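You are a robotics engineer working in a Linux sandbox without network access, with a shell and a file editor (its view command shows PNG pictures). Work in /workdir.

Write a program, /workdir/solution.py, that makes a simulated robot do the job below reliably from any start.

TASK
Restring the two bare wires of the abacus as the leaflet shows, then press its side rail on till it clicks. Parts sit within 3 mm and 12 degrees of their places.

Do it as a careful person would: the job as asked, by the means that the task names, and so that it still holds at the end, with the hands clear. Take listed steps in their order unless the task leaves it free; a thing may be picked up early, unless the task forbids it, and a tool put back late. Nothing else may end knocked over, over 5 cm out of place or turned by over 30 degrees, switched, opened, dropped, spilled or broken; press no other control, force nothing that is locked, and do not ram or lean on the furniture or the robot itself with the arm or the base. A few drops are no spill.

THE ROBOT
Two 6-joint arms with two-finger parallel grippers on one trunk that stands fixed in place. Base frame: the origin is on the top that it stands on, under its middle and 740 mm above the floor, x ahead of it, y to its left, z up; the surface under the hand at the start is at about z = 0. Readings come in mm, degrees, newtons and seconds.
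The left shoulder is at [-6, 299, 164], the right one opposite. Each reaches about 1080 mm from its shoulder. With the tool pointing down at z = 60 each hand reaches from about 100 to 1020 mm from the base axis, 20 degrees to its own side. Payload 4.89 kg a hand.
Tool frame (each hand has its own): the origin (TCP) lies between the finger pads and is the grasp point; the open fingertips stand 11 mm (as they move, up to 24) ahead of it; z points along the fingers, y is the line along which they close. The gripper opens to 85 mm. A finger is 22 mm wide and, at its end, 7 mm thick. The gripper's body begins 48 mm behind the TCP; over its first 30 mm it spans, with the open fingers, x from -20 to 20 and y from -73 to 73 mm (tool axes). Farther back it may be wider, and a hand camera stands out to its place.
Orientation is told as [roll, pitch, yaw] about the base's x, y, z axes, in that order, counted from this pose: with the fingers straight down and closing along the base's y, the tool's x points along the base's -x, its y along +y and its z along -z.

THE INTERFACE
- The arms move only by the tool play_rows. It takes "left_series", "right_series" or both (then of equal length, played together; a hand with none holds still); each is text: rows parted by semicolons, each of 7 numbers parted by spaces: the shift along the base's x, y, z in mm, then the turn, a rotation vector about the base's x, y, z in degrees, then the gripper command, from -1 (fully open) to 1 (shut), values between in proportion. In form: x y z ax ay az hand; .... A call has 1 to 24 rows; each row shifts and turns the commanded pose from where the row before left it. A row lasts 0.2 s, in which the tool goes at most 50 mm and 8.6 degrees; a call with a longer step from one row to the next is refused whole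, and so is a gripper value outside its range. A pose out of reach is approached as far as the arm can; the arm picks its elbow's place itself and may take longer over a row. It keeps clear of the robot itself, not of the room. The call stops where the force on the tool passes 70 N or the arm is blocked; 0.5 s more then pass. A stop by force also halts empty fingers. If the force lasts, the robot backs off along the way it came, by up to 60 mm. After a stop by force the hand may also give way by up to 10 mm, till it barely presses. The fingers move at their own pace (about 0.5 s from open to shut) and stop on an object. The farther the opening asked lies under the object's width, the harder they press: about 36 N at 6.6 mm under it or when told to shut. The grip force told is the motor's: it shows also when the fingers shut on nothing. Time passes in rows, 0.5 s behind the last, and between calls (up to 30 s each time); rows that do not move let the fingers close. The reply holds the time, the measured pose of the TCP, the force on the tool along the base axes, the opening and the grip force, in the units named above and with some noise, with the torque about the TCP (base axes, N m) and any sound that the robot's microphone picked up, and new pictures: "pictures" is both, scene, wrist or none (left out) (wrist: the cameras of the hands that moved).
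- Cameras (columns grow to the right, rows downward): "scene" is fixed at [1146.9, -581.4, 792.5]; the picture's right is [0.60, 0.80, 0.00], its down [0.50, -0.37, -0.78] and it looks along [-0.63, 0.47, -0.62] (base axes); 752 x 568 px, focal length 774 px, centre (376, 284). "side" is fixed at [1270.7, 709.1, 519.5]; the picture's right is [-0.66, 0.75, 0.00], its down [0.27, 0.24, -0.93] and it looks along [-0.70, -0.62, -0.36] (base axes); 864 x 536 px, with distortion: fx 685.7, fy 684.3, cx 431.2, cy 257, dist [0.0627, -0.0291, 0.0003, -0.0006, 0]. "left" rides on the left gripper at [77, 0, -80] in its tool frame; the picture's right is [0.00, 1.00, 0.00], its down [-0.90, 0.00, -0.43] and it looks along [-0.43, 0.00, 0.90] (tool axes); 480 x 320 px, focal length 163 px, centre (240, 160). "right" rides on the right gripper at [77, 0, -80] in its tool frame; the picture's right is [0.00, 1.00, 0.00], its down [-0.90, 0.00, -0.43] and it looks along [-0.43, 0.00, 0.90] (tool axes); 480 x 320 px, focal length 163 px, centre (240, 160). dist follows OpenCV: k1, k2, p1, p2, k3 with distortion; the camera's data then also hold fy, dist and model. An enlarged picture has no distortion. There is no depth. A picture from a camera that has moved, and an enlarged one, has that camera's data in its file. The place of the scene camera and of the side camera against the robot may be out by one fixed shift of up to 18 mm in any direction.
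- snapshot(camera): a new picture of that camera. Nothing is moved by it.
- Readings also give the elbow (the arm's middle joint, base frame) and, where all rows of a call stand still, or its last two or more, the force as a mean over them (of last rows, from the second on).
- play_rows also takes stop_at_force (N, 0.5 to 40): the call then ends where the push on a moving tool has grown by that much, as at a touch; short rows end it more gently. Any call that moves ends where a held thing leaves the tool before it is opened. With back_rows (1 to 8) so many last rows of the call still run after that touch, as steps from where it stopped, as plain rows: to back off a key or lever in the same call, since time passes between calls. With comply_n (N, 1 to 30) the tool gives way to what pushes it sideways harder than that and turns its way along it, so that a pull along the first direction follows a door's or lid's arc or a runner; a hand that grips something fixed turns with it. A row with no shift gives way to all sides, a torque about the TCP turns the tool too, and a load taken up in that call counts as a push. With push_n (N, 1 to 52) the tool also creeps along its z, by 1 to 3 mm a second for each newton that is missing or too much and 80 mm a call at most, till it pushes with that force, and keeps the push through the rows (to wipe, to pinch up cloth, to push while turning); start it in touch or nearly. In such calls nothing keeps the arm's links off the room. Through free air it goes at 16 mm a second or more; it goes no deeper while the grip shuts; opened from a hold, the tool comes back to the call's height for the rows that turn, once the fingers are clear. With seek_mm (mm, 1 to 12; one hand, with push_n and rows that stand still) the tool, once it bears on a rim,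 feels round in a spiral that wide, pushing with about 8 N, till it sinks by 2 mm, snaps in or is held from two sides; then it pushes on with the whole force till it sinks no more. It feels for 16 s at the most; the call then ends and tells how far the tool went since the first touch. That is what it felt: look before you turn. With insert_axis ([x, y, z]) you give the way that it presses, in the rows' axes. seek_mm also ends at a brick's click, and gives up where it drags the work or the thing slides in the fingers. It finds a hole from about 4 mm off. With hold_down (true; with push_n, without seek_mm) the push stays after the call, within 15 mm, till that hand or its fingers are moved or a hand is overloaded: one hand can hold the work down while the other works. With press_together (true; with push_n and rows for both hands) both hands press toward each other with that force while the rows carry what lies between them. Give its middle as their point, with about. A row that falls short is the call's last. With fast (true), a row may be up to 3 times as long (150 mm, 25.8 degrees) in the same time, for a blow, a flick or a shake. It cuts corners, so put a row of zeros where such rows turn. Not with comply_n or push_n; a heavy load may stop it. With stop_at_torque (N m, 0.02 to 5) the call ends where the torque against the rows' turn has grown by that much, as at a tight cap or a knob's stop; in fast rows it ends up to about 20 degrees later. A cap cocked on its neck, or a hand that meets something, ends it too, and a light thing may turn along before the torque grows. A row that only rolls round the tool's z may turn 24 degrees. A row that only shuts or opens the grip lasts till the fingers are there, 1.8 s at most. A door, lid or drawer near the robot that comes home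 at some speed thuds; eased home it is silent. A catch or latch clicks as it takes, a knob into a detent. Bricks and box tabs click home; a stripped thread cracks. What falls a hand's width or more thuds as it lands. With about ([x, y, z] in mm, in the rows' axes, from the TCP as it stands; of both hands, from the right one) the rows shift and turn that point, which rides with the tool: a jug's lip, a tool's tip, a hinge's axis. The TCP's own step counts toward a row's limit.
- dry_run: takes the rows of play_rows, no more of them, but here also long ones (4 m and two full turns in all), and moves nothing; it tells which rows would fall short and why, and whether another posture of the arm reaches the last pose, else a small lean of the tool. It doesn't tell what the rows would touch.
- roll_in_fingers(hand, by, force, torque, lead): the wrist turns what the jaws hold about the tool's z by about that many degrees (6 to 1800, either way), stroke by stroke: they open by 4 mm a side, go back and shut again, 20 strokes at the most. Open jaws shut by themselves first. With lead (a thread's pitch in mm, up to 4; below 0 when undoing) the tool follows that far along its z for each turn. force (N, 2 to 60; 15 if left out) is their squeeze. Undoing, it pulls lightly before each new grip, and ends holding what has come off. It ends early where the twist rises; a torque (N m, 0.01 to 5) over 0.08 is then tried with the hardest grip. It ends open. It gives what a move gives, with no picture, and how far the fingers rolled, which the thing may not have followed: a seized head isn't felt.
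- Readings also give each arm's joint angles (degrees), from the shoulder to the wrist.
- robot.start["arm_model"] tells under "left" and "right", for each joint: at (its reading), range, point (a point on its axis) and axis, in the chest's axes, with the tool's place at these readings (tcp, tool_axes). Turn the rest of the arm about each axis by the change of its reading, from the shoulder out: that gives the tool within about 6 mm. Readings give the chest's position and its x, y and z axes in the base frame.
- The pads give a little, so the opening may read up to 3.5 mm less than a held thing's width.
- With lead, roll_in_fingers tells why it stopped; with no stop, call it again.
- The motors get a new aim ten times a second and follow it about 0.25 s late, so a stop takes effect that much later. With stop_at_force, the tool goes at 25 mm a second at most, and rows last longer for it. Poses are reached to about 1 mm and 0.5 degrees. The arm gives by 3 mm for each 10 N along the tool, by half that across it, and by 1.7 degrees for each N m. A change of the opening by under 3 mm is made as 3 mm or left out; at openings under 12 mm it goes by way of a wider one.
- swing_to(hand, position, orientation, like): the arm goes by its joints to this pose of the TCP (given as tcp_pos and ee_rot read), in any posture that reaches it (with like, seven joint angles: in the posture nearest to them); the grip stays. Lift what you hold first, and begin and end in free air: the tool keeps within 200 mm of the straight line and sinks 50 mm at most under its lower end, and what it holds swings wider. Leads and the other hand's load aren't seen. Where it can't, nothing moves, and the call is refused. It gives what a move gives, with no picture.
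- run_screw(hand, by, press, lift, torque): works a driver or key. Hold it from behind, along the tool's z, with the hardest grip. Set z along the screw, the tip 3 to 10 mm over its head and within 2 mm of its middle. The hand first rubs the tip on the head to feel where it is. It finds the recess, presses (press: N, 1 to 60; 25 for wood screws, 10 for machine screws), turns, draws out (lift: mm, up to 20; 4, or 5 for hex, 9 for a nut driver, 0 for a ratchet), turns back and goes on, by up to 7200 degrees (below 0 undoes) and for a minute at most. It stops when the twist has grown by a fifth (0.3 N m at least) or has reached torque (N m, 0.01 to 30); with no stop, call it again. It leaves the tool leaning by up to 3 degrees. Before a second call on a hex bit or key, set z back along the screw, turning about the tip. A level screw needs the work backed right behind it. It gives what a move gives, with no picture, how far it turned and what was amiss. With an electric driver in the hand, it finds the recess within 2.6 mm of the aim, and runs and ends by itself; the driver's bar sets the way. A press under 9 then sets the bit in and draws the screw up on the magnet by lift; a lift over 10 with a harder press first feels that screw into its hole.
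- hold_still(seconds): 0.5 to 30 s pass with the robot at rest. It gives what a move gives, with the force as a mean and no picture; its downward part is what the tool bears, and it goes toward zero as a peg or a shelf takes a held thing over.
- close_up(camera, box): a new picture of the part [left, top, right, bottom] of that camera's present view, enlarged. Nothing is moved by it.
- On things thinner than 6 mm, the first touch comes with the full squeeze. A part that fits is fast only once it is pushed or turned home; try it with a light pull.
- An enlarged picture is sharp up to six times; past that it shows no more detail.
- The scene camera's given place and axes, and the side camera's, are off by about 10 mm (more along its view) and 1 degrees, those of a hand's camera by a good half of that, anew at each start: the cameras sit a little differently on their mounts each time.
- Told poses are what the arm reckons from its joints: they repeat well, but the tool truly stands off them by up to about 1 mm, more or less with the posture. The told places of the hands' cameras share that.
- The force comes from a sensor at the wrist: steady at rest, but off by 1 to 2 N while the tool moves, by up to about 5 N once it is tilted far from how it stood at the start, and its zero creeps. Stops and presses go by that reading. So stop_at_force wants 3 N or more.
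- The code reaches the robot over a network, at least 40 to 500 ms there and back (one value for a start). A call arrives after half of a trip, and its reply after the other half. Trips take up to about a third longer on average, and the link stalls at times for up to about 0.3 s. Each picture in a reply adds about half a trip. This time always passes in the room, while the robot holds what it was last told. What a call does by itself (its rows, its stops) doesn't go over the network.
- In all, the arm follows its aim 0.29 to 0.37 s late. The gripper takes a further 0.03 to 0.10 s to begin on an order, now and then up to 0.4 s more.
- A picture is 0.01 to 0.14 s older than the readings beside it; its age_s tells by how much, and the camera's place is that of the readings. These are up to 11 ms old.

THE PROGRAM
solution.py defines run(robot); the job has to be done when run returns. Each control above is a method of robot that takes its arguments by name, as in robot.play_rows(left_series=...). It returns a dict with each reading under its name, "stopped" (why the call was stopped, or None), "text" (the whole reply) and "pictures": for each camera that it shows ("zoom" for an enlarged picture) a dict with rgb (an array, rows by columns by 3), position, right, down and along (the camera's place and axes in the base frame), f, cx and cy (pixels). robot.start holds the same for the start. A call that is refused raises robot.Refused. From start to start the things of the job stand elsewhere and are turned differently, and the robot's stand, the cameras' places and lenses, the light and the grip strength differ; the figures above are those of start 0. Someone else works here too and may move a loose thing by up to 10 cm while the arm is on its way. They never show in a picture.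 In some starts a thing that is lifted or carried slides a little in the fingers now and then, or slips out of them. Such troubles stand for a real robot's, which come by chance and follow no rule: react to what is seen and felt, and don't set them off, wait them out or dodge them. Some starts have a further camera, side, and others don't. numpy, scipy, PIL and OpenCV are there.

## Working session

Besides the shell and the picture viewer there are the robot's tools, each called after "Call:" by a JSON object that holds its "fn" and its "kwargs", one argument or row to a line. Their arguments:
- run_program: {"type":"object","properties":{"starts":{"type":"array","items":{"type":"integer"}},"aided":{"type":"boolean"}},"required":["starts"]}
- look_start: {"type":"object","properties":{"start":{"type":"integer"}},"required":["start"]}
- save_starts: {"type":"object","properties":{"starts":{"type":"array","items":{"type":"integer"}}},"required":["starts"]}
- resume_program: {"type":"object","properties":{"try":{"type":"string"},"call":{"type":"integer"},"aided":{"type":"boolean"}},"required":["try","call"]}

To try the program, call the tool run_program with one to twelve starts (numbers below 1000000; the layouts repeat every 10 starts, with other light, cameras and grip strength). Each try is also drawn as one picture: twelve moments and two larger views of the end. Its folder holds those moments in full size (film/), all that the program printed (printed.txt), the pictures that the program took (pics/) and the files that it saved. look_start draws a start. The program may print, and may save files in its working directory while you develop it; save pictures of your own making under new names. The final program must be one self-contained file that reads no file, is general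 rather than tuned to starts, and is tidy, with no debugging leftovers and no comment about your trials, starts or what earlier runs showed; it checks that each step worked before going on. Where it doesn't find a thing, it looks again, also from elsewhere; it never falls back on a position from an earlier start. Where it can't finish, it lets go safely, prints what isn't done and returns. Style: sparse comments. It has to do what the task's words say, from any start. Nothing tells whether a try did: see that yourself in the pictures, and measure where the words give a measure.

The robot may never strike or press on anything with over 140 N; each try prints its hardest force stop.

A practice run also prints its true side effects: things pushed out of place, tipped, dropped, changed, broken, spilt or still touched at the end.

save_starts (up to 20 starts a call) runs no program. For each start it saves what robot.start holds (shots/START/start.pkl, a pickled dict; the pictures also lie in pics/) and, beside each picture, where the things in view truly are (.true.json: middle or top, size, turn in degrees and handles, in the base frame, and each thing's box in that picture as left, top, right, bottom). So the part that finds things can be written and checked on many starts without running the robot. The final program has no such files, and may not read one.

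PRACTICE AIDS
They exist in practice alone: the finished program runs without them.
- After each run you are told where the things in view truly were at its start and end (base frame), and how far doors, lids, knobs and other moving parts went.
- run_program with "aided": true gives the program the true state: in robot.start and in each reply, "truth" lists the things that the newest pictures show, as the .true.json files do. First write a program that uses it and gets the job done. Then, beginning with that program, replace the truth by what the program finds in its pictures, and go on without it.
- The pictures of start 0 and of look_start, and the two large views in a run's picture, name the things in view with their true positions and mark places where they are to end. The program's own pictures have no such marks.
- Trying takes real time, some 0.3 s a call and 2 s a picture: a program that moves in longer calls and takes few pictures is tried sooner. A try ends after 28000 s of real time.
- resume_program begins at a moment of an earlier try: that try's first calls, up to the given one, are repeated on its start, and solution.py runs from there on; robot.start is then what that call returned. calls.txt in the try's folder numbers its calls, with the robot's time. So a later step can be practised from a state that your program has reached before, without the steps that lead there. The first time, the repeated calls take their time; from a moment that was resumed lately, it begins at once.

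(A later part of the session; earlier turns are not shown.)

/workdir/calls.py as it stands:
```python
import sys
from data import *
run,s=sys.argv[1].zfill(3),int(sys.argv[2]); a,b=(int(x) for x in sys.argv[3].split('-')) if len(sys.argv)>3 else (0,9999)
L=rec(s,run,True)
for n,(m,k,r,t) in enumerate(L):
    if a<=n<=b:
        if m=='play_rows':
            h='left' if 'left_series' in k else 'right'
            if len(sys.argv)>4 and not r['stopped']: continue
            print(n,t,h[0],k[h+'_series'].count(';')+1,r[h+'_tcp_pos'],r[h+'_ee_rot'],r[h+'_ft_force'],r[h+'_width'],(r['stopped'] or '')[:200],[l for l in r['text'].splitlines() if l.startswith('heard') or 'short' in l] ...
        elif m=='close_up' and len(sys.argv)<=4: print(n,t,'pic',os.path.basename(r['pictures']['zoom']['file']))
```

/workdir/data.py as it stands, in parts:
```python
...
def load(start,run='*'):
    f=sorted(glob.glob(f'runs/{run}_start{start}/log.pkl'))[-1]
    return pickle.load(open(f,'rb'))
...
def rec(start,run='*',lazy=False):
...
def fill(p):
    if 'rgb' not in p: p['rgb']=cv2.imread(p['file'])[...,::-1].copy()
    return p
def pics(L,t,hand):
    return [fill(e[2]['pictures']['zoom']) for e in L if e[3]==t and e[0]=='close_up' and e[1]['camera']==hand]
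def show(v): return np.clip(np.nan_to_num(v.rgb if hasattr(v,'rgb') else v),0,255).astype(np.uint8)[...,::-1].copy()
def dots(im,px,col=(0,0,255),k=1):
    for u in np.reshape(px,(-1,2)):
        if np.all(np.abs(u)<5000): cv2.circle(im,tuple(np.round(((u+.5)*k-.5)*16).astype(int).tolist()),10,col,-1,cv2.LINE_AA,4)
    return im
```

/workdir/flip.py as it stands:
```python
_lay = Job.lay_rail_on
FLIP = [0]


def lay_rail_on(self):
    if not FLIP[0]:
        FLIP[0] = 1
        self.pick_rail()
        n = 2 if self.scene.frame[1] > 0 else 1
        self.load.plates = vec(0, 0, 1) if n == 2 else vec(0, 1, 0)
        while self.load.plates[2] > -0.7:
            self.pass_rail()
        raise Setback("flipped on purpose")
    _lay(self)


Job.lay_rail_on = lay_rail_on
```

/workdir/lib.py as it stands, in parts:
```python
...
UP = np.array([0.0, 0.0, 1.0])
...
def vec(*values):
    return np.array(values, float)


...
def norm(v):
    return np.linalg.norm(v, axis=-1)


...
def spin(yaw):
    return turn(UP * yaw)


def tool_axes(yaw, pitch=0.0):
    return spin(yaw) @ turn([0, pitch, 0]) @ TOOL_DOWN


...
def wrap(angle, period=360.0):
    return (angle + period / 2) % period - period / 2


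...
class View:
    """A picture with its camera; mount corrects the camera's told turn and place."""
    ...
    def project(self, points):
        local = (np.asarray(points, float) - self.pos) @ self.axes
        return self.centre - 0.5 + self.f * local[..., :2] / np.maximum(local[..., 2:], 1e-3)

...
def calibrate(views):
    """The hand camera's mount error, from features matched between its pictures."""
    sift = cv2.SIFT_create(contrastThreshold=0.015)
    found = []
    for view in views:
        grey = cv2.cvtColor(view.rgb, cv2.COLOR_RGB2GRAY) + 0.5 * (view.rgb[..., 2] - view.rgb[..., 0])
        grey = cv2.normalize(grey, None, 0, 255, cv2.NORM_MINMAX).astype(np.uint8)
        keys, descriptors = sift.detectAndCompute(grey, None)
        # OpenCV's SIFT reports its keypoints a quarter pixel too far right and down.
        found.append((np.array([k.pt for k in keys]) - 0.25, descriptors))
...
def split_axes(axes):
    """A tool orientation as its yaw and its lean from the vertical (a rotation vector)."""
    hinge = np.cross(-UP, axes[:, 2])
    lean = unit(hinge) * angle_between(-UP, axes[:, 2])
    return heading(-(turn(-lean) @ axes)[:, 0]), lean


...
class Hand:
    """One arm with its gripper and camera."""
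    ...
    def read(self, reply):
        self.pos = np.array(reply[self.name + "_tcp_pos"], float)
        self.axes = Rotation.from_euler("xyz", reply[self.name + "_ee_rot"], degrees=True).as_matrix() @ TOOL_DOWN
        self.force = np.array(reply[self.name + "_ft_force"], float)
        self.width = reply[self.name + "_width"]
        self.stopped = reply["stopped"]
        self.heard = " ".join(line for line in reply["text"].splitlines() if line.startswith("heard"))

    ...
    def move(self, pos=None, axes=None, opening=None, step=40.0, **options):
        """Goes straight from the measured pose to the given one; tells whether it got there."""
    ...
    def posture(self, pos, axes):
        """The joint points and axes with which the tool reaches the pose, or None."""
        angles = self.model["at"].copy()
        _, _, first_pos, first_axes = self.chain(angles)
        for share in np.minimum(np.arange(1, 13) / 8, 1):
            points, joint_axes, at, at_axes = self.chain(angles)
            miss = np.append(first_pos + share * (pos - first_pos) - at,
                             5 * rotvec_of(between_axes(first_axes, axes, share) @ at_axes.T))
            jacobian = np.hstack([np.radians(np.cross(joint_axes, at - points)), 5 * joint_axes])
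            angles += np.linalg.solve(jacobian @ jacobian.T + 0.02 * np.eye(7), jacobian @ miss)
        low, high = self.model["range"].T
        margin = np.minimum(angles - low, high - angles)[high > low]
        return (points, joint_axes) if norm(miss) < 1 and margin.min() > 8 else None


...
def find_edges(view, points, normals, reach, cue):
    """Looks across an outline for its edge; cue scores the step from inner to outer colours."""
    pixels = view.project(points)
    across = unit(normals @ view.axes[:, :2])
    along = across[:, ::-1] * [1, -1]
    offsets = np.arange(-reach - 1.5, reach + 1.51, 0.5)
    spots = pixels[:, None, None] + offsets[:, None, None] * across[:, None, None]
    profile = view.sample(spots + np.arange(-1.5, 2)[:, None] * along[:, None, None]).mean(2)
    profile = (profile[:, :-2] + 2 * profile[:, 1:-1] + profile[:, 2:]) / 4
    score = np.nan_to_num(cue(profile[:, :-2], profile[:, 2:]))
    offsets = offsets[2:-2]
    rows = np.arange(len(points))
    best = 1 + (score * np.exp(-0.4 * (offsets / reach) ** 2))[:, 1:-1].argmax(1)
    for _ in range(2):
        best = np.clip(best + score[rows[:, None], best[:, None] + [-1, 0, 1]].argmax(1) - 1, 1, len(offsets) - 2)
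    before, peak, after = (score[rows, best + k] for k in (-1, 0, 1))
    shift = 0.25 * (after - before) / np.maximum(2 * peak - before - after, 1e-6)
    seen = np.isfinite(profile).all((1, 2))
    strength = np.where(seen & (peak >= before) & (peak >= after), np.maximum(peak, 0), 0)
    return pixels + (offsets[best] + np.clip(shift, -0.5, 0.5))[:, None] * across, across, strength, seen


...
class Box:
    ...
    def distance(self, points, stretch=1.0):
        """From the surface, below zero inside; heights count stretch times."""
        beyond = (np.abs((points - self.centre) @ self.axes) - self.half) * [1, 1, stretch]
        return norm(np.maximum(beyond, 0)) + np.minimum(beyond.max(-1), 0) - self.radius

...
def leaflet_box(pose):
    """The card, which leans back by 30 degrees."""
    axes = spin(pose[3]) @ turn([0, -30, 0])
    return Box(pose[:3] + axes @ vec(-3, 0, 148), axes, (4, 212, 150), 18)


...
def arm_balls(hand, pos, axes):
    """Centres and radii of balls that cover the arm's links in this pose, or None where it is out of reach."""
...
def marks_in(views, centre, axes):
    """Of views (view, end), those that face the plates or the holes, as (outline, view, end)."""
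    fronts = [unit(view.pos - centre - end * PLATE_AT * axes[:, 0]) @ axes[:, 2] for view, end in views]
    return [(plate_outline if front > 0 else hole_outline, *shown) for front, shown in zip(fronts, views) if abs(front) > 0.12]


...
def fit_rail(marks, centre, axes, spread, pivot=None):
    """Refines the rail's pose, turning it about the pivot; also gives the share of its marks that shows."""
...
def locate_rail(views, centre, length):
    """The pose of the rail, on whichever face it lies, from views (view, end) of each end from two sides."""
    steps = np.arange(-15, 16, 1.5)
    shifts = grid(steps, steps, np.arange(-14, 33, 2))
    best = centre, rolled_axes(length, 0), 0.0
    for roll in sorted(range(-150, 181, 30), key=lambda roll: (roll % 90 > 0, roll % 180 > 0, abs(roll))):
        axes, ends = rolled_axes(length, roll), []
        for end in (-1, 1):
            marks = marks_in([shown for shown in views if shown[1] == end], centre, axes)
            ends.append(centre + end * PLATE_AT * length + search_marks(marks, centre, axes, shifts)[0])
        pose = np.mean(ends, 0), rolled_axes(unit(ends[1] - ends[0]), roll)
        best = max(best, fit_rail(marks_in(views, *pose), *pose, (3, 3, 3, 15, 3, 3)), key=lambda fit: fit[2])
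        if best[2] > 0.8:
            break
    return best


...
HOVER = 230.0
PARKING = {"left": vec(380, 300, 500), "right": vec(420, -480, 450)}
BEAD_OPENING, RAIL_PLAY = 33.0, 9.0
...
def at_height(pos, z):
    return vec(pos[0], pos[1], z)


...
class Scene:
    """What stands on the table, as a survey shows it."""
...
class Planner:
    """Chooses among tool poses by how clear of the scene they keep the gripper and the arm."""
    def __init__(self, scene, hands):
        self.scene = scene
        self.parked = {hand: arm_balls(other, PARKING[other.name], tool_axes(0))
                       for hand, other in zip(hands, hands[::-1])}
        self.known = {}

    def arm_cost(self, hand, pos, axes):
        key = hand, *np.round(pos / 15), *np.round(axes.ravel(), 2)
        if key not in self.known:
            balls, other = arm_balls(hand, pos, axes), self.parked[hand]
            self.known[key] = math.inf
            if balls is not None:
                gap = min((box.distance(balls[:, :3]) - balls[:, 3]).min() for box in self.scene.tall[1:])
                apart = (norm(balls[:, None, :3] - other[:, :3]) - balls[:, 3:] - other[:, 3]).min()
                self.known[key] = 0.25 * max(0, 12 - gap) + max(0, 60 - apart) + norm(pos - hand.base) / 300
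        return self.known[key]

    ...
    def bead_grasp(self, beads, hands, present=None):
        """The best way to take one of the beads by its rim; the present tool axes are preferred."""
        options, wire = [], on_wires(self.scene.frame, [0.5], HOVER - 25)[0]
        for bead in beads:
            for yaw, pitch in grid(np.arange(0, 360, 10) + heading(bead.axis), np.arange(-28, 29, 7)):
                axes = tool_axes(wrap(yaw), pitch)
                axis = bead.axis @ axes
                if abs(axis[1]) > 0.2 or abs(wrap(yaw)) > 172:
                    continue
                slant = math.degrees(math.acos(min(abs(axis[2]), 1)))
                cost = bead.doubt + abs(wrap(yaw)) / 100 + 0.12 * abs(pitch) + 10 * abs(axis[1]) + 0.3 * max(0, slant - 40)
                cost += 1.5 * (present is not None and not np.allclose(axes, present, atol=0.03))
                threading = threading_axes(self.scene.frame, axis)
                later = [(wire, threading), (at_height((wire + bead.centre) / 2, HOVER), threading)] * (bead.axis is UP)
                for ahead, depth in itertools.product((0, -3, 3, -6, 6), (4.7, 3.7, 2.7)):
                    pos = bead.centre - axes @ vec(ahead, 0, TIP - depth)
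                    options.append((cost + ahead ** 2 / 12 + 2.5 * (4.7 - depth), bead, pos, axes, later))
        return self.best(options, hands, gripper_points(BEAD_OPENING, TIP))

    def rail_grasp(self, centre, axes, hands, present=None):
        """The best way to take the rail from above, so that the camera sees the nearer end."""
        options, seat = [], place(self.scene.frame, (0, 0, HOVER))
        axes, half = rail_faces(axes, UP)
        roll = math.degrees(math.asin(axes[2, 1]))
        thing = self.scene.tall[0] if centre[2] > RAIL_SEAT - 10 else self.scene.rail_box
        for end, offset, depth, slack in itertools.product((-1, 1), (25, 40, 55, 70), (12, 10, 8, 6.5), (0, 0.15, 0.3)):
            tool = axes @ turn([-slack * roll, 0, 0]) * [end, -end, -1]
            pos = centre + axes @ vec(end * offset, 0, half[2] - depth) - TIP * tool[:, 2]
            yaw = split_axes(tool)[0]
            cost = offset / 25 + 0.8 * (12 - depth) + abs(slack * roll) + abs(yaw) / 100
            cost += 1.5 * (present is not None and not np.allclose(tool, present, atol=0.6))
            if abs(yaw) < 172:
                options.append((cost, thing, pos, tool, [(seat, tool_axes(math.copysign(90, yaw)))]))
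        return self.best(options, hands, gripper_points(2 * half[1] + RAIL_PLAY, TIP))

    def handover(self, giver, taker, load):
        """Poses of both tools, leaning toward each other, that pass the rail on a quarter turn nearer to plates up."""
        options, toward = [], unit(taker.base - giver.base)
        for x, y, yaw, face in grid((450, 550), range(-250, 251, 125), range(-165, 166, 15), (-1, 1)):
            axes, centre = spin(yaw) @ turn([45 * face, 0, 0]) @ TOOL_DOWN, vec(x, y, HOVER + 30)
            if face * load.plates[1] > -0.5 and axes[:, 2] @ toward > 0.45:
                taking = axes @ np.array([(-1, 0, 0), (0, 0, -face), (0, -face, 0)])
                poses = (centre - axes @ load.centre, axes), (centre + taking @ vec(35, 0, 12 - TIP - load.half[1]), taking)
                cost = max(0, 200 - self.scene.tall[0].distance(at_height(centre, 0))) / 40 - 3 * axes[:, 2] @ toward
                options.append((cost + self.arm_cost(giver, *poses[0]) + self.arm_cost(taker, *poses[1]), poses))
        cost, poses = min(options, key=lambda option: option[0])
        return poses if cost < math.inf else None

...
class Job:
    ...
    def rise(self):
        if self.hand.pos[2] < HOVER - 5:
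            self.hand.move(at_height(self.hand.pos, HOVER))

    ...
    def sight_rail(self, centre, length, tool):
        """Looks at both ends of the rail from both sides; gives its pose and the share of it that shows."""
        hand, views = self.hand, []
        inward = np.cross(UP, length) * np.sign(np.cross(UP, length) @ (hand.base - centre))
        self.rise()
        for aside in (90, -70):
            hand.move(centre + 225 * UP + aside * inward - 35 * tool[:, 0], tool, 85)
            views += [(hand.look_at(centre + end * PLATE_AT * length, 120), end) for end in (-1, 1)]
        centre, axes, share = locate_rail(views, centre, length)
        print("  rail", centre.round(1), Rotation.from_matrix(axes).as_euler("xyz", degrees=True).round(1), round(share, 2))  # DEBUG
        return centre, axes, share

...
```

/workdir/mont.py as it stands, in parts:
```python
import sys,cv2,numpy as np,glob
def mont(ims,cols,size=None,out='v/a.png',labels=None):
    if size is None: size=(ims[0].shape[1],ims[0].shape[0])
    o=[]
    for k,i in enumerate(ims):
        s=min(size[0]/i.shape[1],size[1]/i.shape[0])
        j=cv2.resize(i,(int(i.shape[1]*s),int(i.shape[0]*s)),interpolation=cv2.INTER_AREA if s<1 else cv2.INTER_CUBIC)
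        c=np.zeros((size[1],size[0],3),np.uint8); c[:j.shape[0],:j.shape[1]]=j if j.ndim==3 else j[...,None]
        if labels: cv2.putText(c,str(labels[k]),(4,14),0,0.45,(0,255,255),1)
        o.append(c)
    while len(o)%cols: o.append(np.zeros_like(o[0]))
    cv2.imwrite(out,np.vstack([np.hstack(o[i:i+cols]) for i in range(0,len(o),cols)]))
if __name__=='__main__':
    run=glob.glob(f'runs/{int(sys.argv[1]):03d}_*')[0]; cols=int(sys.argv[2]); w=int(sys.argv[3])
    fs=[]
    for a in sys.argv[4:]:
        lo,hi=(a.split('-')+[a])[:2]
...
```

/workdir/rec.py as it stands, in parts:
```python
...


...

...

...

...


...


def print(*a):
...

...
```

Call:
{"fn": "run_program", "kwargs": {
  "starts": [50,53]
}}

```text
start 50: the program ran to its end; ended at 292 s after 140 calls; force stops 0; side effects: abacus rail is still touched; picture: runs/015_start50/film.png
truly, at the start (base frame, mm): light abacus bead middle [493.0, -136.0, 16.0], turned 90.0 degrees; light abacus bead middle [559.0, -138.0, 16.0], turned 90.0 degrees; light abacus bead middle [466.0, 360.0, 16.0], turned 53.0 degrees; light abacus bead middle [657.0, -265.0, 16.0], turned 150.0 degrees; dark abacus bead middle [494.0, -251.0, 16.0], turned 90.0 degrees; dark abacus bead middle [553.0, 284.0, 16.0], turned 90.0 degrees; light abacus bead middle [557.0, -194.0, 16.0], turned 90.0 degrees; light abacus bead middle [599.0, 11.0, 6.0], turned -5.0 degrees; light abacus bead middle [532.0, 240.0, 6.0], turned 113.0 degrees; light abacus bead middle [494.0, -194.0, 16.0], turned 90.0 degrees; light abacus bead middle [601.0, -228.0, 16.0], turned -33.0 degrees; dark abacus bead middle [589.0, 343.0, 16.0], turned 90.0 degrees; dark abacus bead middle [556.0, -253.0, 16.0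], turned 90.0 degrees; light abacus bead middle [442.0, 312.0, 16.0], turned -67.0 degrees; abacus side rail middle [525.0, 419.0, 26.0], turned -180.0 degrees; open abacus frame middle [505.0, 80.0, 100.0], turned 90.0 degrees
truly, at the end (base frame, mm): light abacus bead middle [493.0, -136.0, 16.0], turned 90.0 degrees; light abacus bead middle [559.0, -138.0, 16.0], turned 90.0 degrees; light abacus bead middle [466.0, 360.0, 16.0], turned 53.0 degrees; light abacus bead middle [657.0, -265.0, 16.0], turned 150.0 degrees; dark abacus bead middle [494.0, -251.0, 16.0], turned 90.0 degrees; dark abacus bead middle [553.0, 284.0, 16.0], turned 90.0 degrees; light abacus bead middle [557.0, -194.0, 16.0], turned 90.0 degrees; light abacus bead middle [599.0, 11.0, 6.0], turned -5.0 degrees; light abacus bead middle [532.0, 240.0, 6.0], turned 113.0 degrees; light abacus bead middle [494.0, -194.0, 16.0], turned 90.0 degrees; light abacus bead middle [601.0, -228.0, 16.0], turned -33.0 degrees; dark abacus bead middle [589.0, 343.0, 16.0], turned 90.0 degrees; dark abacus bead middle [556.0, -253.0, 16.0], turned 90.0 degrees; light abacus bead middle [442.0, 312.0, 16.0], turned -67.0 degrees; abacus side rail middle [574.0, -54.0, 231.0], turned 54.0 degrees; open abacus frame middle [505.0, 80.0, 100.0], turned 90.0 degrees
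truly, parts that move: noodle machine crank turns from 0 (shut) to 360 (open) degrees: 0 at the start, 0 to 0 on the way, 0 at the end
Trying again: flipped on purpose
Trying again: the arm did not get there (None)
Trying again: the arm did not get there (None)
Trying again: the arm did not get there (None)
Trying again: the arm did not get there (None)
Trying again: the arm did not get there (None)
Stopped: the arm did not get there (None)
Not done: laying the rail on; pressing the rail home

start 53: the program ran to its end; ended at 364 s after 245 calls; force stops 0; side effects: none; picture: runs/015_start53/film.png
truly, at the start (base frame, mm): light abacus bead middle [493.0, -336.0, 16.0], turned 90.0 degrees; light abacus bead middle [559.0, -338.0, 16.0], turned 90.0 degrees; light abacus bead middle [485.0, 172.0, 16.0], turned -99.0 degrees; light abacus bead middle [440.0, -541.0, 6.0], turned 65.0 degrees; dark abacus bead middle [494.0, -452.0, 16.0], turned 90.0 degrees; dark abacus bead middle [599.0, 56.0, 16.0], turned -89.0 degrees; light abacus bead middle [557.0, -394.0, 16.0], turned 90.0 degrees; light abacus bead middle [619.0, -199.0, 6.0], turned -51.0 degrees; light abacus bead middle [486.0, 85.0, 16.0], turned 90.0 degrees; light abacus bead middle [494.0, -394.0, 16.0], turned 90.0 degrees; light abacus bead middle [624.0, -395.0, 16.0], turned 90.0 degrees; dark abacus bead middle [610.0, 102.0, 16.0], turned 132.0 degrees; dark abacus bead middle [556.0, -453.0, 16.0], turned 90.0 degrees; light abacus bead middle [677.0, 154.0, 11.0], turned -84.0 degrees; abacus side rail middle [544.0, 303.0, 12.0], turned 163.0 degrees; open abacus frame middle [505.0, -120.0, 100.0], turned 90.0 degrees
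truly, at the end (base frame, mm): light abacus bead middle [493.0, -336.0, 16.0], turned 90.0 degrees; light abacus bead middle [559.0, -338.0, 16.0], turned 90.0 degrees; light abacus bead middle [485.0, 172.0, 16.0], turned -99.0 degrees; light abacus bead middle [440.0, -541.0, 6.0], turned 65.0 degrees; dark abacus bead middle [494.0, -452.0, 16.0], turned 90.0 degrees; dark abacus bead middle [599.0, 56.0, 16.0], turned -89.0 degrees; light abacus bead middle [557.0, -394.0, 16.0], turned 90.0 degrees; light abacus bead middle [619.0, -199.0, 6.0], turned -51.0 degrees; light abacus bead middle [486.0, 85.0, 16.0], turned 90.0 degrees; light abacus bead middle [494.0, -394.0, 16.0], turned 90.0 degrees; light abacus bead middle [624.0, -395.0, 16.0], turned 90.0 degrees; dark abacus bead middle [610.0, 102.0, 16.0], turned 132.0 degrees; dark abacus bead middle [556.0, -453.0, 16.0], turned 90.0 degrees; light abacus bead middle [677.0, 154.0, 11.0], turned -84.0 degrees; abacus side rail middle [546.0, 309.0, 8.0], turned 162.0 degrees
Trying again: the grip missed
Trying again: the arm did not get there (None)
Trying again: the rail is out of reach
Trying again: the arm did not get there (None)
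Trying again: the arm did not get there (None)
Trying again: the arm did not get there (None)
Not done: laying the rail on; pressing the rail home
```

```bash
cd /workdir && for s in 50 53; do grep -v ^survey runs/015_start$s/dbg.txt | head -16 | cut -c1-160; done; python3 calls.py 15 50 49-76 | grep -v pic | cut -c1-290;  python3 calls.py 15 53 39-140 | grep -v -e pic -e survey -e gauge| cut -c1-290
```

```text
STEP laying the rail on
gauge left [-0.15  0.14 -0.   -0.86 -0.29  0.73] [505.61  79.42  -0.54  90.22] [0.95 0.82 0.98 1.   0.99]
  rail [525.9 418.2  25.7] [-0.8 -0.1  0.2] 0.81
  plan left 0 [-1. -0.  0.] [-25.    0.   19.5]
  close 1.0
  grip [0.8 0.2 0.5] 22.0 [-0.8 -0.1  0.5]
  grip [ 0.1 -0.   0.5] 15.1 [0.8 1.4 2.5]
  grip [0.2 0.6 0. ] 22.0 [0.  0.2 1.4]
Trying again: flipped on purpose
  lay [-0.01  0.01  1.  ] [408.3  63.2   9.8]
  rail [508.1  77.1 174.1] [-1.2  2.8 91. ] 0.32
  rail on [ 4.9 13.4]
gauge right [-0.03 -0.02 -0.09 -0.06  0.47 -0.73] [506.12  79.73   1.28  90.18] [1.   0.73 0.87 1.   0.95]
  rail [408.3  65.8   9.3] [176.5   0.  -90. ] 0.91
  plan right 90 [ 0.  4. -0.] [-25.   -0.   19.5]
  close 0.6944444444444444
STEP laying the rail on
gauge right [ 0.13 -0.03 -0.09  0.07  0.45 -0.  ] [ 504.33 -120.48   -0.78   90.13] [1.   0.84 0.81 1.   1.  ]
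  rail [535.4 303.8  22.2] [-81.2  -3.4 -17.5] 0.88
  plan right -17 [ 7. -6.  0.] [-25.   0.  23.]
  close 0.0
  grip [ 0.1 -0.3 -0.7] 6.0 [0.3 0.  0.4]
Trying again: the grip missed
  rail [ 505.4 -114.8  180.2] [85.6  7.3 88.1] 0.38
  rail on [15.7 17.4]
  rail [545.1 308.2   8.1] [ -0.6   0.1 -18.2] 0.78
  plan right -18 [-0.  0.  0.] [-70.    0.   19.5]
Trying again: the arm did not get there (None)
  rail [ 509.1 -125.4  177.9] [-2.3 -2.4 90.6] 0.33
  rail on [11.1  6.5]
  rail [544.8 308.2   7.6] [ -1.6  -0.  -18.2] 0.85
Trying again: the rail is out of reach
49 rail l 6 [500.4, 418.2, 250.0] [-0.7, 0.2, 0.0] [-0.2, 0.1, -1.3] 22.0  []
50 pass l 24 [474.2, -157.7, 271.1] [38.6, -11.9, -150.5] [-0.2, 1.0, 0.6] 22.0  []
51 pass l 3 [470.6, -229.9, 274.3] [45.0, -0.1, -165.0] [0.0, 0.6, 1.4] 22.0  []
52 pass r 8 [449.1, -377.4, 382.9] [44.8, 0.3, 14.8] [0.7, 1.5, 2.0] 33.7  []
53 pass r 3 [427.5, -298.2, 300.9] [45.1, -0.2, 15.0] [0.7, 2.3, 2.3] 33.7  []
54 pass r 12 [421.4, -274.4, 277.0] [45.0, -0.3, 14.9] [0.6, 1.6, 2.7] 33.7  []
55 pass r 1 [421.3, -274.6, 277.0] [45.0, -0.2, 14.8] [0.8, 1.4, 2.5] 15.1  []
56 pass l 1 [471.0, -229.3, 274.4] [45.2, -0.4, -164.9] [-0.2, 0.7, 1.3] 45.5  []
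57 pass l 4 [449.7, -146.9, 358.5] [45.3, -0.4, -164.9] [0.3, 0.3, 0.9] 45.5  []
58 pass l 24 [387.6, 251.5, 483.6] [-4.6, -2.8, -18.3] [-0.8, 0.0, 0.1] 45.5  []
59 pass l 3 [379.6, 301.3, 498.5] [-0.3, -0.2, 0.0] [0.1, -0.6, 0.0] 45.5  []
60 pass r 23 [488.7, -256.4, 276.7] [-44.8, 0.4, -165.1] [0.0, 1.9, 2.4] 14.8  []
61 pass l 12 [385.0, -143.2, 380.6] [-44.9, 0.0, 14.9] [-0.4, 0.2, 1.5] 40.3  []
62 pass l 3 [407.3, -221.2, 297.7] [-45.0, 0.0, 14.8] [-0.4, 1.0, 1.3] 40.3  []
63 pass l 12 [413.7, -244.5, 274.0] [-45.1, 0.0, 14.9] [0.2, 0.3, 1.5] 40.3  []
64 pass l 1 [413.7, -244.4, 273.9] [-45.1, 0.0, 14.9] [0.0, 0.2, 1.4] 22.0  []
65 pass r 1 [488.7, -256.5, 276.7] [-44.8, 0.5, -165.0] [0.0, 2.0, 2.6] 45.2  []
66 pass r 3 [508.9, -338.2, 362.3] [-44.8, 0.6, -165.1] [0.8, 2.5, 2.0] 45.2  []
67 pass r 24 [430.1, -465.9, 439.0] [4.1, 2.6, -18.3] [0.1, 0.0, -1.6] 45.2  []
68 pass r 3 [420.4, -481.4, 448.4] [0.0, -0.2, -0.2] [0.0, -0.3, -1.5] 45.2  []
69 lay l 19 [407.9, 99.4, 230.8] [-0.3, 0.1, -90.1] [-0.4, -0.4, -0.2] 22.0  []
70 lay l 5 [407.9, 98.3, 45.3] [0.1, -0.2, -90.0] [-0.4, 0.0, 0.2] 22.0  []
71 lay l 13 [408.3, 98.1, 29.7] [0.3, -0.4, -90.1] [-1.0, -0.1, 1.1] 22.0 stopped in row 13 (left hand): the force on the tool changed by as much as was asked; the commanded pose now lies on the row's line, as far along as the tool got []
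72 lay l 1 [407.4, 98.7, 30.4] [0.3, -0.1, -90.0] [-0.5, 0.1, 0.3] 22.0  []
73 lay l 1 [407.5, 98.6, 30.4] [0.3, -0.1, -90.0] [-0.7, -0.1, 0.2] 39.6  []
74 lay l 5 [407.4, 98.4, 230.7] [0.4, -0.1, -90.0] [-0.3, -0.3, -0.6] 39.6  []
75 survey l 12 [515.9, 39.7, 338.9] [0.1, -0.1, 0.1] [-1.1, 0.4, -0.4] 84.8  []
39 rail r 8 [548.7, 205.8, 244.8] [-0.1, 0.1, -17.4] [0.7, 0.2, 0.6] 85.2  []
42 rail r 4 [569.6, 274.4, 245.3] [0.2, 0.0, -17.3] [0.4, -0.4, 0.3] 85.2  ['right hand out of reach, approached as far as the arm can: row 2 (row 2: joint 3 at its end (1 is at the shoulder); short by 8.0 mm and 0.0 degrees)']
45 rail r 2 [509.6, 308.3, 230.1] [8.7, -3.5, -17.6] [0.2, 0.0, 1.2] 24.1  []
46 rail r 4 [509.2, 308.1, 78.2] [8.7, -3.4, -17.6] [0.2, -0.4, 0.6] 24.1  []
48 rail r 12 [509.3, 308.1, 42.8] [8.7, -3.4, -17.6] [0.1, 0.0, 0.7] 24.1  []
49 rail r 1 [509.3, 308.0, 42.7] [8.9, -3.0, -17.6] [0.3, 0.0, 0.4] 6.0  []
50 rail r 1 [509.3, 308.0, 42.7] [8.9, -3.0, -17.6] [0.5, -0.1, 0.7] 24.1  []
78 railcheck r 12 [414.6, -85.1, 406.8] [-0.3, 0.1, 89.8] [0.3, -0.5, 0.1] 84.8  []
81 railcheck r 4 [575.1, -85.7, 406.3] [0.0, 0.0, 90.1] [0.2, -0.1, 0.5] 84.8  []
84 rail r 14 [548.2, 209.5, 245.4] [-0.2, 0.0, -18.5] [0.7, 0.1, 0.6] 84.8  []
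87 rail r 5 [569.9, 275.0, 244.4] [0.1, -0.3, -18.4] [0.3, 0.1, 0.7] 84.8  ['right hand out of reach, approached as far as the arm can: row 3 (row 3: joint 3 at its end (1 is at the shoulder); short by 27.0 mm and 0.0 degrees)']
90 rail r 3 [496.2, 319.1, 232.6] [-0.5, 0.0, -18.4] [0.3, -0.1, -0.2] 30.8  ['right hand out of reach, approached as far as the arm can: row 3 (row 3: the arm would meet the other arm; short by 21.0 mm and 0.0 degrees)']
117 railcheck r 12 [414.4, -155.4, 406.3] [-0.2, 0.0, -89.9] [0.4, -0.1, 0.2] 85.2  []
120 railcheck r 5 [575.0, -155.9, 406.0] [-0.3, 0.1, -89.8] [0.5, -0.4, 0.2] 85.2  []
123 rail r 11 [545.2, 209.5, 244.9] [0.1, 0.1, -18.5] [0.6, -0.4, 0.1] 85.2  []
126 rail r 5 [568.9, 275.6, 245.3] [0.4, 0.1, -18.5] [0.4, -0.5, 0.1] 85.2  ['right hand out of reach, approached as far as the arm can: row 3 (row 3: joint 3 at its end (1 is at the shoulder); short by 26.0 mm and 0.0 degrees)']
```

```bash
cd /workdir && python3 calls.py 15 50 115-140 | grep -v -e pic -e survey -e gauge| cut -c1-290 | head -12; cat > t_v.py <<'E'
from data import *
import lib,time
from lib import *
L=rec(53,'015',True)
notes={e[1]['hand']:e[1] for e in L if e[0]=='note'}
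ns=(40,41,43,44)
h=L[ns[0]][1]['camera']; print(h)
V=[(View(fill(L[n][2]['pictures']['zoom']),notes[h]['mount']),e) for n,e in zip(ns,(-1,1,-1,1))]
c,a,s=locate_rail(V,vec(542,302,20),spin(-16.8)[:,0]); print(c,Rotation.from_matrix(a).as_euler('xyz',degrees=True),s)
ims=[show(v) for v,e in V]
for o,v,e in marks_in(V,c,a): dots(ims[[x[0] for x in V].index(v)],v.project(o(v,c,a,e)[1]))
mont(ims,4,(340,227))
class R: start=L[0][2]
H=[Hand(R,n) for n in('left','right')]
lf=leaflet_box(vec(278,124,0,-1))
for p in ((520,310,45),(520,310,230),(560,380,245),(600,350,45),(485,172,35),(380,300,500),(300,330,600),(320,300,600)):
    b=arm_balls(H[0],vec(*p),tool_axes(-17)); g=lf.distance(b[:,:3])-b[:,3]; print(p,g.min().round(),b[g.argmin()].round())
E
python3 t_v.py
```

```text
117 rail r 12 [318.4, 104.3, 243.9] [-0.1, -0.4, 89.6] [0.2, -0.5, -0.6] 85.1  []
120 rail r 4 [479.4, 102.0, 245.0] [0.4, 0.0, 89.6] [-0.3, -0.7, -1.3] 85.1  []
123 rail r 3 [408.6, 41.0, 229.5] [3.4, 0.0, 89.9] [0.2, -0.9, -0.7] 31.1  []
124 rail r 5 [409.5, 40.5, 64.1] [3.5, 0.1, 89.9] [0.2, -0.3, -0.4] 31.1  []
126 rail r 12 [410.0, 41.2, 30.1] [3.4, 0.1, 89.9] [1.0, -0.3, 0.0] 31.1  []
127 rail r 1 [410.0, 41.2, 30.1] [3.4, 0.1, 89.9] [1.7, -0.7, -0.2] 22.3  []
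128 rail r 6 [409.2, 40.7, 249.8] [3.4, 0.1, 89.9] [0.0, -0.4, -1.3] 22.3  []
129 pass r 17 [425.2, -265.2, 275.5] [44.8, 0.3, 0.1] [1.3, 3.1, 2.5] 22.3  []
130 pass l 24 [466.4, -55.9, 404.1] [33.1, -18.3, -154.6] [-0.1, -0.3, 1.0] 33.1  []
131 pass l 5 [484.1, -129.2, 384.2] [44.8, -0.1, 179.7] [0.0, 0.4, 1.7] 33.1  []
132 pass l 24 [483.4, -137.6, 376.6] [40.0, 23.0, 155.3] [0.7, -0.2, 1.3] 33.1  ['left hand out of reach, approached as far as the arm can: row 5 (row 5: joint 6 at its end (1 is at the shoulder); short by 1.0 mm and 6.0 degrees)']
133 pass l 22 [483.5, -138.9, 376.1] [40.1, 23.4, 154.8] [0.9, 0.1, 1.5] 33.1  ['left hand out of reach, approached as far as the arm can: row 1 (row 1: joint 6 at its end (1 is at the shoulder); short by 2.0 mm and 7.0 degrees)']
right
[548.13 300.21  21.4 ] [-80.82   6.74 -14.74] 0.9166666666666666
(520, 310, 45) -16.0 [ 88. 283. 256.  54.]
(520, 310, 230) 9.0 [ 63. 282. 258.  54.]
(560, 380, 245) -15.0 [ 87. 285. 259.  54.]
(600, 350, 45) -37.0 [109. 287. 253.  54.]
(485, 172, 35) 19.0 [ 57. 278. 278.  54.]
(380, 300, 500) 31.0 [ 43. 281. 231.  54.]
(300, 330, 600) 12.0 [ 90. 265. 164.  64.]
(320, 300, 600) 29.0 [ 46. 281. 232.  54.]
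```

View /workdir/v/a.png

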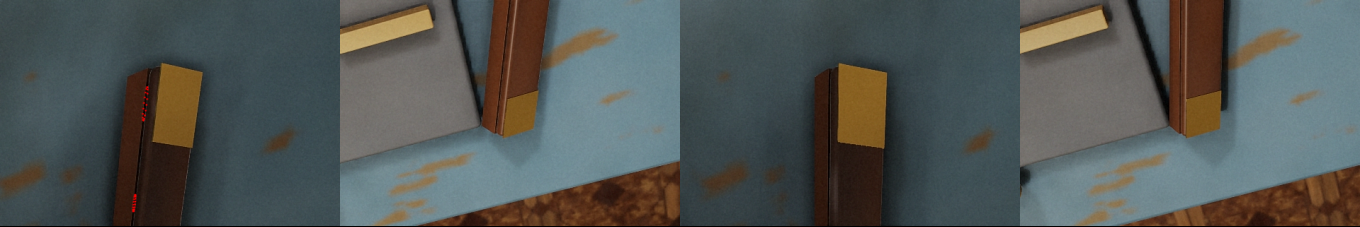

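```bash
cd /workdir && python3 - <<'E'
def sub(f,a,b,cnt=1):
    s=open(f).read(); assert a in s,(f,a); open(f,'w').write(s.replace(a,b,cnt))
sub('src/37_rail.py','if abs(front) > 0.12]','if abs(front) > 0.17]')
sub('src/37_rail.py','''        best = max(best, fit_rail(marks_in(views, *pose), *pose, (3, 3, 3, 15, 3, 3)), key=lambda fit: fit[2])
''','''        for _ in range(2):
            marks = marks_in(views, *pose)
            *pose, share = fit_rail(marks, *pose, (3, 3, 3, 10, 3, 3))
        best = max(best, (*pose, share * len(marks) / len(views)), key=lambda fit: fit[2])
''')
sub('src/50_plan.py','PARKING = {"left": vec(380, 300, 500), "right": vec(420, -480, 450)}','PARKING = {"left": vec(320, 300, 580), "right": vec(340, -440, 580)}')
sub('src/50_plan.py','''        self.parked = {hand: arm_balls(other, PARKING[other.name], tool_axes(0))
                       for hand, other in zip(hands, hands[::-1])}
''','''        self.parked = {hand: np.vstack([arm_balls(other, PARKING[other.name], tool_axes(0)), (*PARKING[other.name] + 60 * UP, 90)])
                       for hand, other in zip(hands, hands[::-1])}
''')
sub('src/50_plan.py','''                self.known[key] = 0.25 * max(0, 12 - gap) + max(0, 60 - apart) + norm(pos - hand.base) / 300
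''','''                if apart > 20:
                    self.known[key] = 0.25 * max(0, 12 - gap) + 0.1 * max(0, 60 - apart) + norm(pos - hand.base) / 300
''')
sub('src/50_plan.py',' or abs(wrap(yaw)) > 172:',':')
sub('src/50_plan.py','''            if abs(yaw) < 172:
                options.append((cost, thing''','''            options.append((cost, thing''')
sub('src/15_hand.py','''        angles = self.model["at"].copy()
''','''        if abs(split_axes(axes)[0]) > 172:
            return None
        angles = self.model["at"].copy()
''')
sub('src/50_plan.py','''    def handover(''','''    def vantage(self, hand, pos, axes, way):
        """A place for the tool up to 110 mm along the way from pos, as far as the arm goes with ease."""
        aside = min(range(-10, 111, 20), key=lambda aside: self.arm_cost(hand, pos + aside * way, axes) - aside / 40)
        return pos + aside * way

    def handover(''')
sub('src/60_job.py','''        inward = np.cross(UP, length) * np.sign(np.cross(UP, length) @ (hand.base - centre))
        self.rise()
        for aside in (90, -70):
            hand.move(centre + 225 * UP + aside * inward - 35 * tool[:, 0], tool, 85)
''','''        tool = tool_axes(split_axes(tool)[0])
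        self.rise()
        for way in sorted((tool[:, 1], -tool[:, 1]), key=lambda way: way @ (centre - hand.pos)):
            hand.move(self.planner.vantage(hand, centre + 215 * UP - 35 * tool[:, 0], tool, way), tool, 85)
''')
E
python3 build.py rec.py resume.py flip.py; cat > t_plan.py <<'E'
from data import *
from lib import *
import time,sys
M=pickle.load(open('mounts2.pkl','rb'))
for s in range(30,40):
    L=rec(s,'009',True); T=L[0][2]['truth']
    f=f'v/scene{s}.pkl'
    if not os.path.exists(f) or 'new' in sys.argv:
        pickle.dump(Scene([View(p,M[s,h][0]) for h in ('left','right') for p in pics(L,'survey',h)],None,np.arange(-180,180,6)),open(f,'wb'))
    S=pickle.load(open(f,'rb'))
    for b in S.beads: b.axis=UP
    class R: start=L[0][2]
    H=[Hand(R,n) for n in('left','right')]; P=Planner(S,H); t=time.time()
    c=at_height(S.rail,20); h,_,pos,tool=P.rail_grasp(c,spin(S.rail[3]),{h:0 for h in H})
    print(s,'rail',h.name,round(split_axes(tool)[0]),((c-pos)@tool).round(),[round(P.arm_cost(k,pos,tool),1) for k in H],[round((P.vantage(h,c+215*UP-35*tool[:,0],tool,w*tool[:,1])-c)@tool[:,1]) for w in(1,-1)],end=' beads ')
    for b in S.beads:
        if b.doubt<20:
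            ch=P.bead_grasp([b],{h:0 for h in H})
            if ch is None: print('NONE',b.centre[:2],round(b.doubt),end=' ')
            elif P.arm_cost(ch[0],*ch[2:])>3.2 or norm(split_axes(ch[3])[1])>1: print(ch[0].name[0],b.centre[:2],round(b.doubt),round(split_axes(ch[3])[0]),round(norm(split_axes(ch[3])[1])),round(P.arm_cost(ch[0],*ch[2:]),1),end='; ')
    print('%.0fs'%(time.time()-t))
E
python3 t_plan.py
```

```text
30 rail left -1 [-25.  -0.  20.] [np.float64(2.1), inf] [50, -110] beads l [532. 242.] 0 -80 21 1.7; 11s
31 rail left 126 [-55.   0.  20.] [np.float64(4.3), inf] [110, 10] beads r [ 656. -368.] 0 0 0 5.5; l [624. 404.] 0 0 0 5.5; l [486. 228.] 12 -90 21 1.6; l [496. 242.] 18 -100 28 1.6; 17s
32 rail right 1 [-25.   0.  20.] [np.float64(4.1), np.float64(2.6)] [50, -110] beads NONE [480.  26.] 14 12s
33 rail right -17 [-25.  -0.  20.] [np.float64(8.8), np.float64(2.9)] [-10, -110] beads NONE [232. 354.] 16 NONE [478.  26.] 17 13s
34 rail left -43 [-25.  -0.  20.] [np.float64(4.9), np.float64(10.5)] [70, -110] beads NONE [480.  26.] 8 NONE [232. 356.] 14 NONE [262. 354.] 15 21s
35 rail left 85 [-25.  -0.  20.] [np.float64(1.3), np.float64(2.9)] [110, -110] beads l [648. 530.] 0 0 0 11.3; r [ 532. -370.] 0 0 0 4.4; NONE [484. 226.] 18 20s
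36 rail right 91 [-55.  -0.  24.] [np.float64(6.3), np.float64(2.9)] [-10, 10] beads NONE [232. 354.] 3 NONE [478.  26.] 11 12s
37 rail right 17 [-25.   0.  20.] [np.float64(3.6), np.float64(2.6)] [30, -110] beads NONE [478.  26.] 10 11s
38 rail left 3 [-25.   0.  20.] [np.float64(11.0), inf] [-10, -110] beads l [590. 392.] 0 0 0 4.0; l [676. 426.] 0 0 0 10.0; l [478. 278.] 18 -90 21 1.5; 17s
39 rail right 71 [-25.  -0.  20.] [np.float64(3.6), np.float64(2.8)] [-10, 10] beads NONE [480.  26.] 13 10s
```

```bash
cd /workdir && cat > t_v.py <<'E'
from data import *
from lib import *
for s,k,p,yaw in ((31,1,(656,-368,25),0),(31,0,(624,404,35),0),(31,0,(540,450,40),126),(35,0,(648,530,25),0),(38,0,(676,426,30),0),(38,0,(590,392,30),0),(38,0,None,0),(34,0,None,-43),(34,1,None,-43),(36,0,None,90)):
    L=rec(s,'009',True); S=pickle.load(open(f'v/scene{s}.pkl','rb'))
    class R: start=L[0][2]
    H=[Hand(R,n) for n in('left','right')]
    if p is None: p=at_height(S.rail,35)-spin(yaw)@vec(25,0,0)
    out=[]
    for pitch in (0,-14,-28,14):
        b=arm_balls(H[k],vec(*p),tool_axes(yaw,pitch))
        if b is None: out.append(None); continue
        G=np.array([x.distance(b[:,:3])-b[:,3] for x in S.tall[1:]]); i,j=np.unravel_index(G.argmin(),G.shape)
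        out.append((pitch,int(i),int(G.min()))+((b[j].astype(int).tolist(),) if pitch==0 else ()))
    print(s,H[k].name,np.round(p),out)
E
python3 t_v.py
```

```text
31 right [ 656 -368   25] [(0, 1, -1, [539, -479, 267, 48]), (-14, 1, 0), (-28, 1, 0), (14, 1, -3)]
31 left [624 404  35] [(0, 0, -2, [135, 295, 272, 54]), (-14, 0, 0), (-28, 0, -8), (14, 0, -10)]
31 left [540 450  40] [(0, 0, 1, [133, 299, 278, 54]), (-14, 0, 7), (-28, 0, 10), (14, 0, -11)]
35 left [648 530  25] [(0, 0, -25, [166, 315, 268, 54]), (-14, 0, -24), (-28, 0, -31), (14, 0, -31)]
38 left [676 426  30] [(0, 0, -18, [147, 298, 266, 54]), (-14, 0, -16), (-28, 0, -21), (14, 0, -26)]
38 left [590 392  30] [(0, 0, 2, [128, 293, 274, 54]), (-14, 0, 2), (-28, 0, -5), (14, 0, -5)]
38 left [557. 544.  35.] [(0, 0, -25, [152, 313, 253, 54]), (-14, 0, -29), (-28, 0, -39), (14, 0, -27)]
34 left [608. 311.  35.] [(0, 0, 0, [112, 284, 272, 54]), (-14, 2, -24), (-28, 2, -51), (14, 0, 0)]
34 right [608. 311.  35.] [(0, 0, -17, [186, -100, 245, 54]), None, None, (14, 0, 4)]
36 left [576. 293.  35.] [(0, 0, -13, [96, 282, 257, 54]), (-14, 0, -3), (-28, 0, 1), (14, 0, -28)]
```

Call:
{"fn": "run_program", "kwargs": {
  "starts": [60,63]
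}}

```text
start 60: the program ran to its end; ended at 352 s after 201 calls; force stops 0; side effects: none; picture: runs/016_start60/film.png
truly, at the start (base frame, mm): light abacus bead middle [493.0, -136.0, 16.0], turned 90.0 degrees; light abacus bead middle [559.0, -138.0, 16.0], turned 90.0 degrees; light abacus bead middle [466.0, 360.0, 16.0], turned 53.0 degrees; light abacus bead middle [657.0, -265.0, 16.0], turned 150.0 degrees; dark abacus bead middle [494.0, -251.0, 16.0], turned 90.0 degrees; dark abacus bead middle [553.0, 284.0, 16.0], turned 90.0 degrees; light abacus bead middle [557.0, -194.0, 16.0], turned 90.0 degrees; light abacus bead middle [599.0, 11.0, 6.0], turned -5.0 degrees; light abacus bead middle [532.0, 240.0, 6.0], turned 113.0 degrees; light abacus bead middle [494.0, -194.0, 16.0], turned 90.0 degrees; light abacus bead middle [601.0, -228.0, 16.0], turned -33.0 degrees; dark abacus bead middle [589.0, 343.0, 16.0], turned 90.0 degrees; dark abacus bead middle [556.0, -253.0, 16.0], turned 90.0 degrees; light abacus bead middle [442.0, 312.0, 16.0], turned -67.0 degrees; abacus side rail middle [525.0, 419.0, 26.0], turned -180.0 degrees; open abacus frame middle [505.0, 80.0, 100.0], turned 90.0 degrees
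truly, at the end (base frame, mm): light abacus bead middle [493.0, -136.0, 16.0], turned 90.0 degrees; light abacus bead middle [559.0, -138.0, 16.0], turned 90.0 degrees; light abacus bead middle [466.0, 360.0, 16.0], turned 53.0 degrees; light abacus bead middle [657.0, -265.0, 16.0], turned 150.0 degrees; dark abacus bead middle [494.0, -251.0, 16.0], turned 90.0 degrees; dark abacus bead middle [553.0, 284.0, 16.0], turned 90.0 degrees; light abacus bead middle [557.0, -194.0, 16.0], turned 90.0 degrees; light abacus bead middle [599.0, 11.0, 6.0], turned -5.0 degrees; light abacus bead middle [532.0, 240.0, 6.0], turned 113.0 degrees; light abacus bead middle [494.0, -194.0, 16.0], turned 90.0 degrees; light abacus bead middle [601.0, -228.0, 16.0], turned -33.0 degrees; dark abacus bead middle [589.0, 343.0, 16.0], turned 90.0 degrees; dark abacus bead middle [556.0, -253.0, 16.0], turned 90.0 degrees; light abacus bead middle [442.0, 312.0, 16.0], turned -67.0 degrees; abacus side rail middle [505.0, 81.0, 182.0], turned -90.0 degrees; noodle machine crank middle [276.0, -644.0, 187.0], turned to 0.0 degrees (shut 0.0, open 360.0)
truly, parts that move: noodle machine crank turns from 0 (shut) to 360 (open) degrees: 0 at the start, 0 to 0 on the way, 0 at the end
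Trying again: flipped on purpose
The abacus is strung and its rail is on.

start 63: the program ran to its end; ended at 427 s after 234 calls; force stops 0; side effects: none; picture: runs/016_start63/film.png
truly, at the start (base frame, mm): light abacus bead middle [493.0, -336.0, 16.0], turned 90.0 degrees; light abacus bead middle [559.0, -338.0, 16.0], turned 90.0 degrees; light abacus bead middle [485.0, 172.0, 16.0], turned -99.0 degrees; light abacus bead middle [440.0, -541.0, 6.0], turned 65.0 degrees; dark abacus bead middle [494.0, -452.0, 16.0], turned 90.0 degrees; dark abacus bead middle [599.0, 56.0, 16.0], turned -89.0 degrees; light abacus bead middle [557.0, -394.0, 16.0], turned 90.0 degrees; light abacus bead middle [619.0, -199.0, 6.0], turned -51.0 degrees; light abacus bead middle [486.0, 85.0, 16.0], turned 90.0 degrees; light abacus bead middle [494.0, -394.0, 16.0], turned 90.0 degrees; light abacus bead middle [624.0, -395.0, 16.0], turned 90.0 degrees; dark abacus bead middle [610.0, 102.0, 16.0], turned 132.0 degrees; dark abacus bead middle [556.0, -453.0, 16.0], turned 90.0 degrees; light abacus bead middle [677.0, 154.0, 11.0], turned -84.0 degrees; abacus side rail middle [544.0, 303.0, 12.0], turned 163.0 degrees; open abacus frame middle [505.0, -120.0, 100.0], turned 90.0 degrees
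truly, at the end (base frame, mm): light abacus bead middle [493.0, -336.0, 16.0], turned 90.0 degrees; light abacus bead middle [559.0, -338.0, 16.0], turned 90.0 degrees; light abacus bead middle [485.0, 172.0, 16.0], turned -99.0 degrees; light abacus bead middle [440.0, -541.0, 6.0], turned 65.0 degrees; dark abacus bead middle [494.0, -452.0, 16.0], turned 90.0 degrees; dark abacus bead middle [599.0, 56.0, 16.0], turned -89.0 degrees; light abacus bead middle [557.0, -394.0, 16.0], turned 90.0 degrees; light abacus bead middle [619.0, -199.0, 6.0], turned -51.0 degrees; light abacus bead middle [486.0, 85.0, 16.0], turned 90.0 degrees; light abacus bead middle [494.0, -394.0, 16.0], turned 90.0 degrees; light abacus bead middle [624.0, -395.0, 16.0], turned 90.0 degrees; dark abacus bead middle [610.0, 102.0, 16.0], turned 132.0 degrees; dark abacus bead middle [556.0, -453.0, 16.0], turned 90.0 degrees; light abacus bead middle [677.0, 154.0, 11.0], turned -84.0 degrees; abacus side rail middle [544.0, 303.0, 12.0], turned 163.0 degrees
Trying again: the rail is out of reach
Trying again: the rail is out of reach
Trying again: the rail is out of reach
Trying again: the rail is out of reach
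Trying again: the rail is out of reach
Trying again: the rail is out of reach
Not done: laying the rail on; pressing the rail home
```

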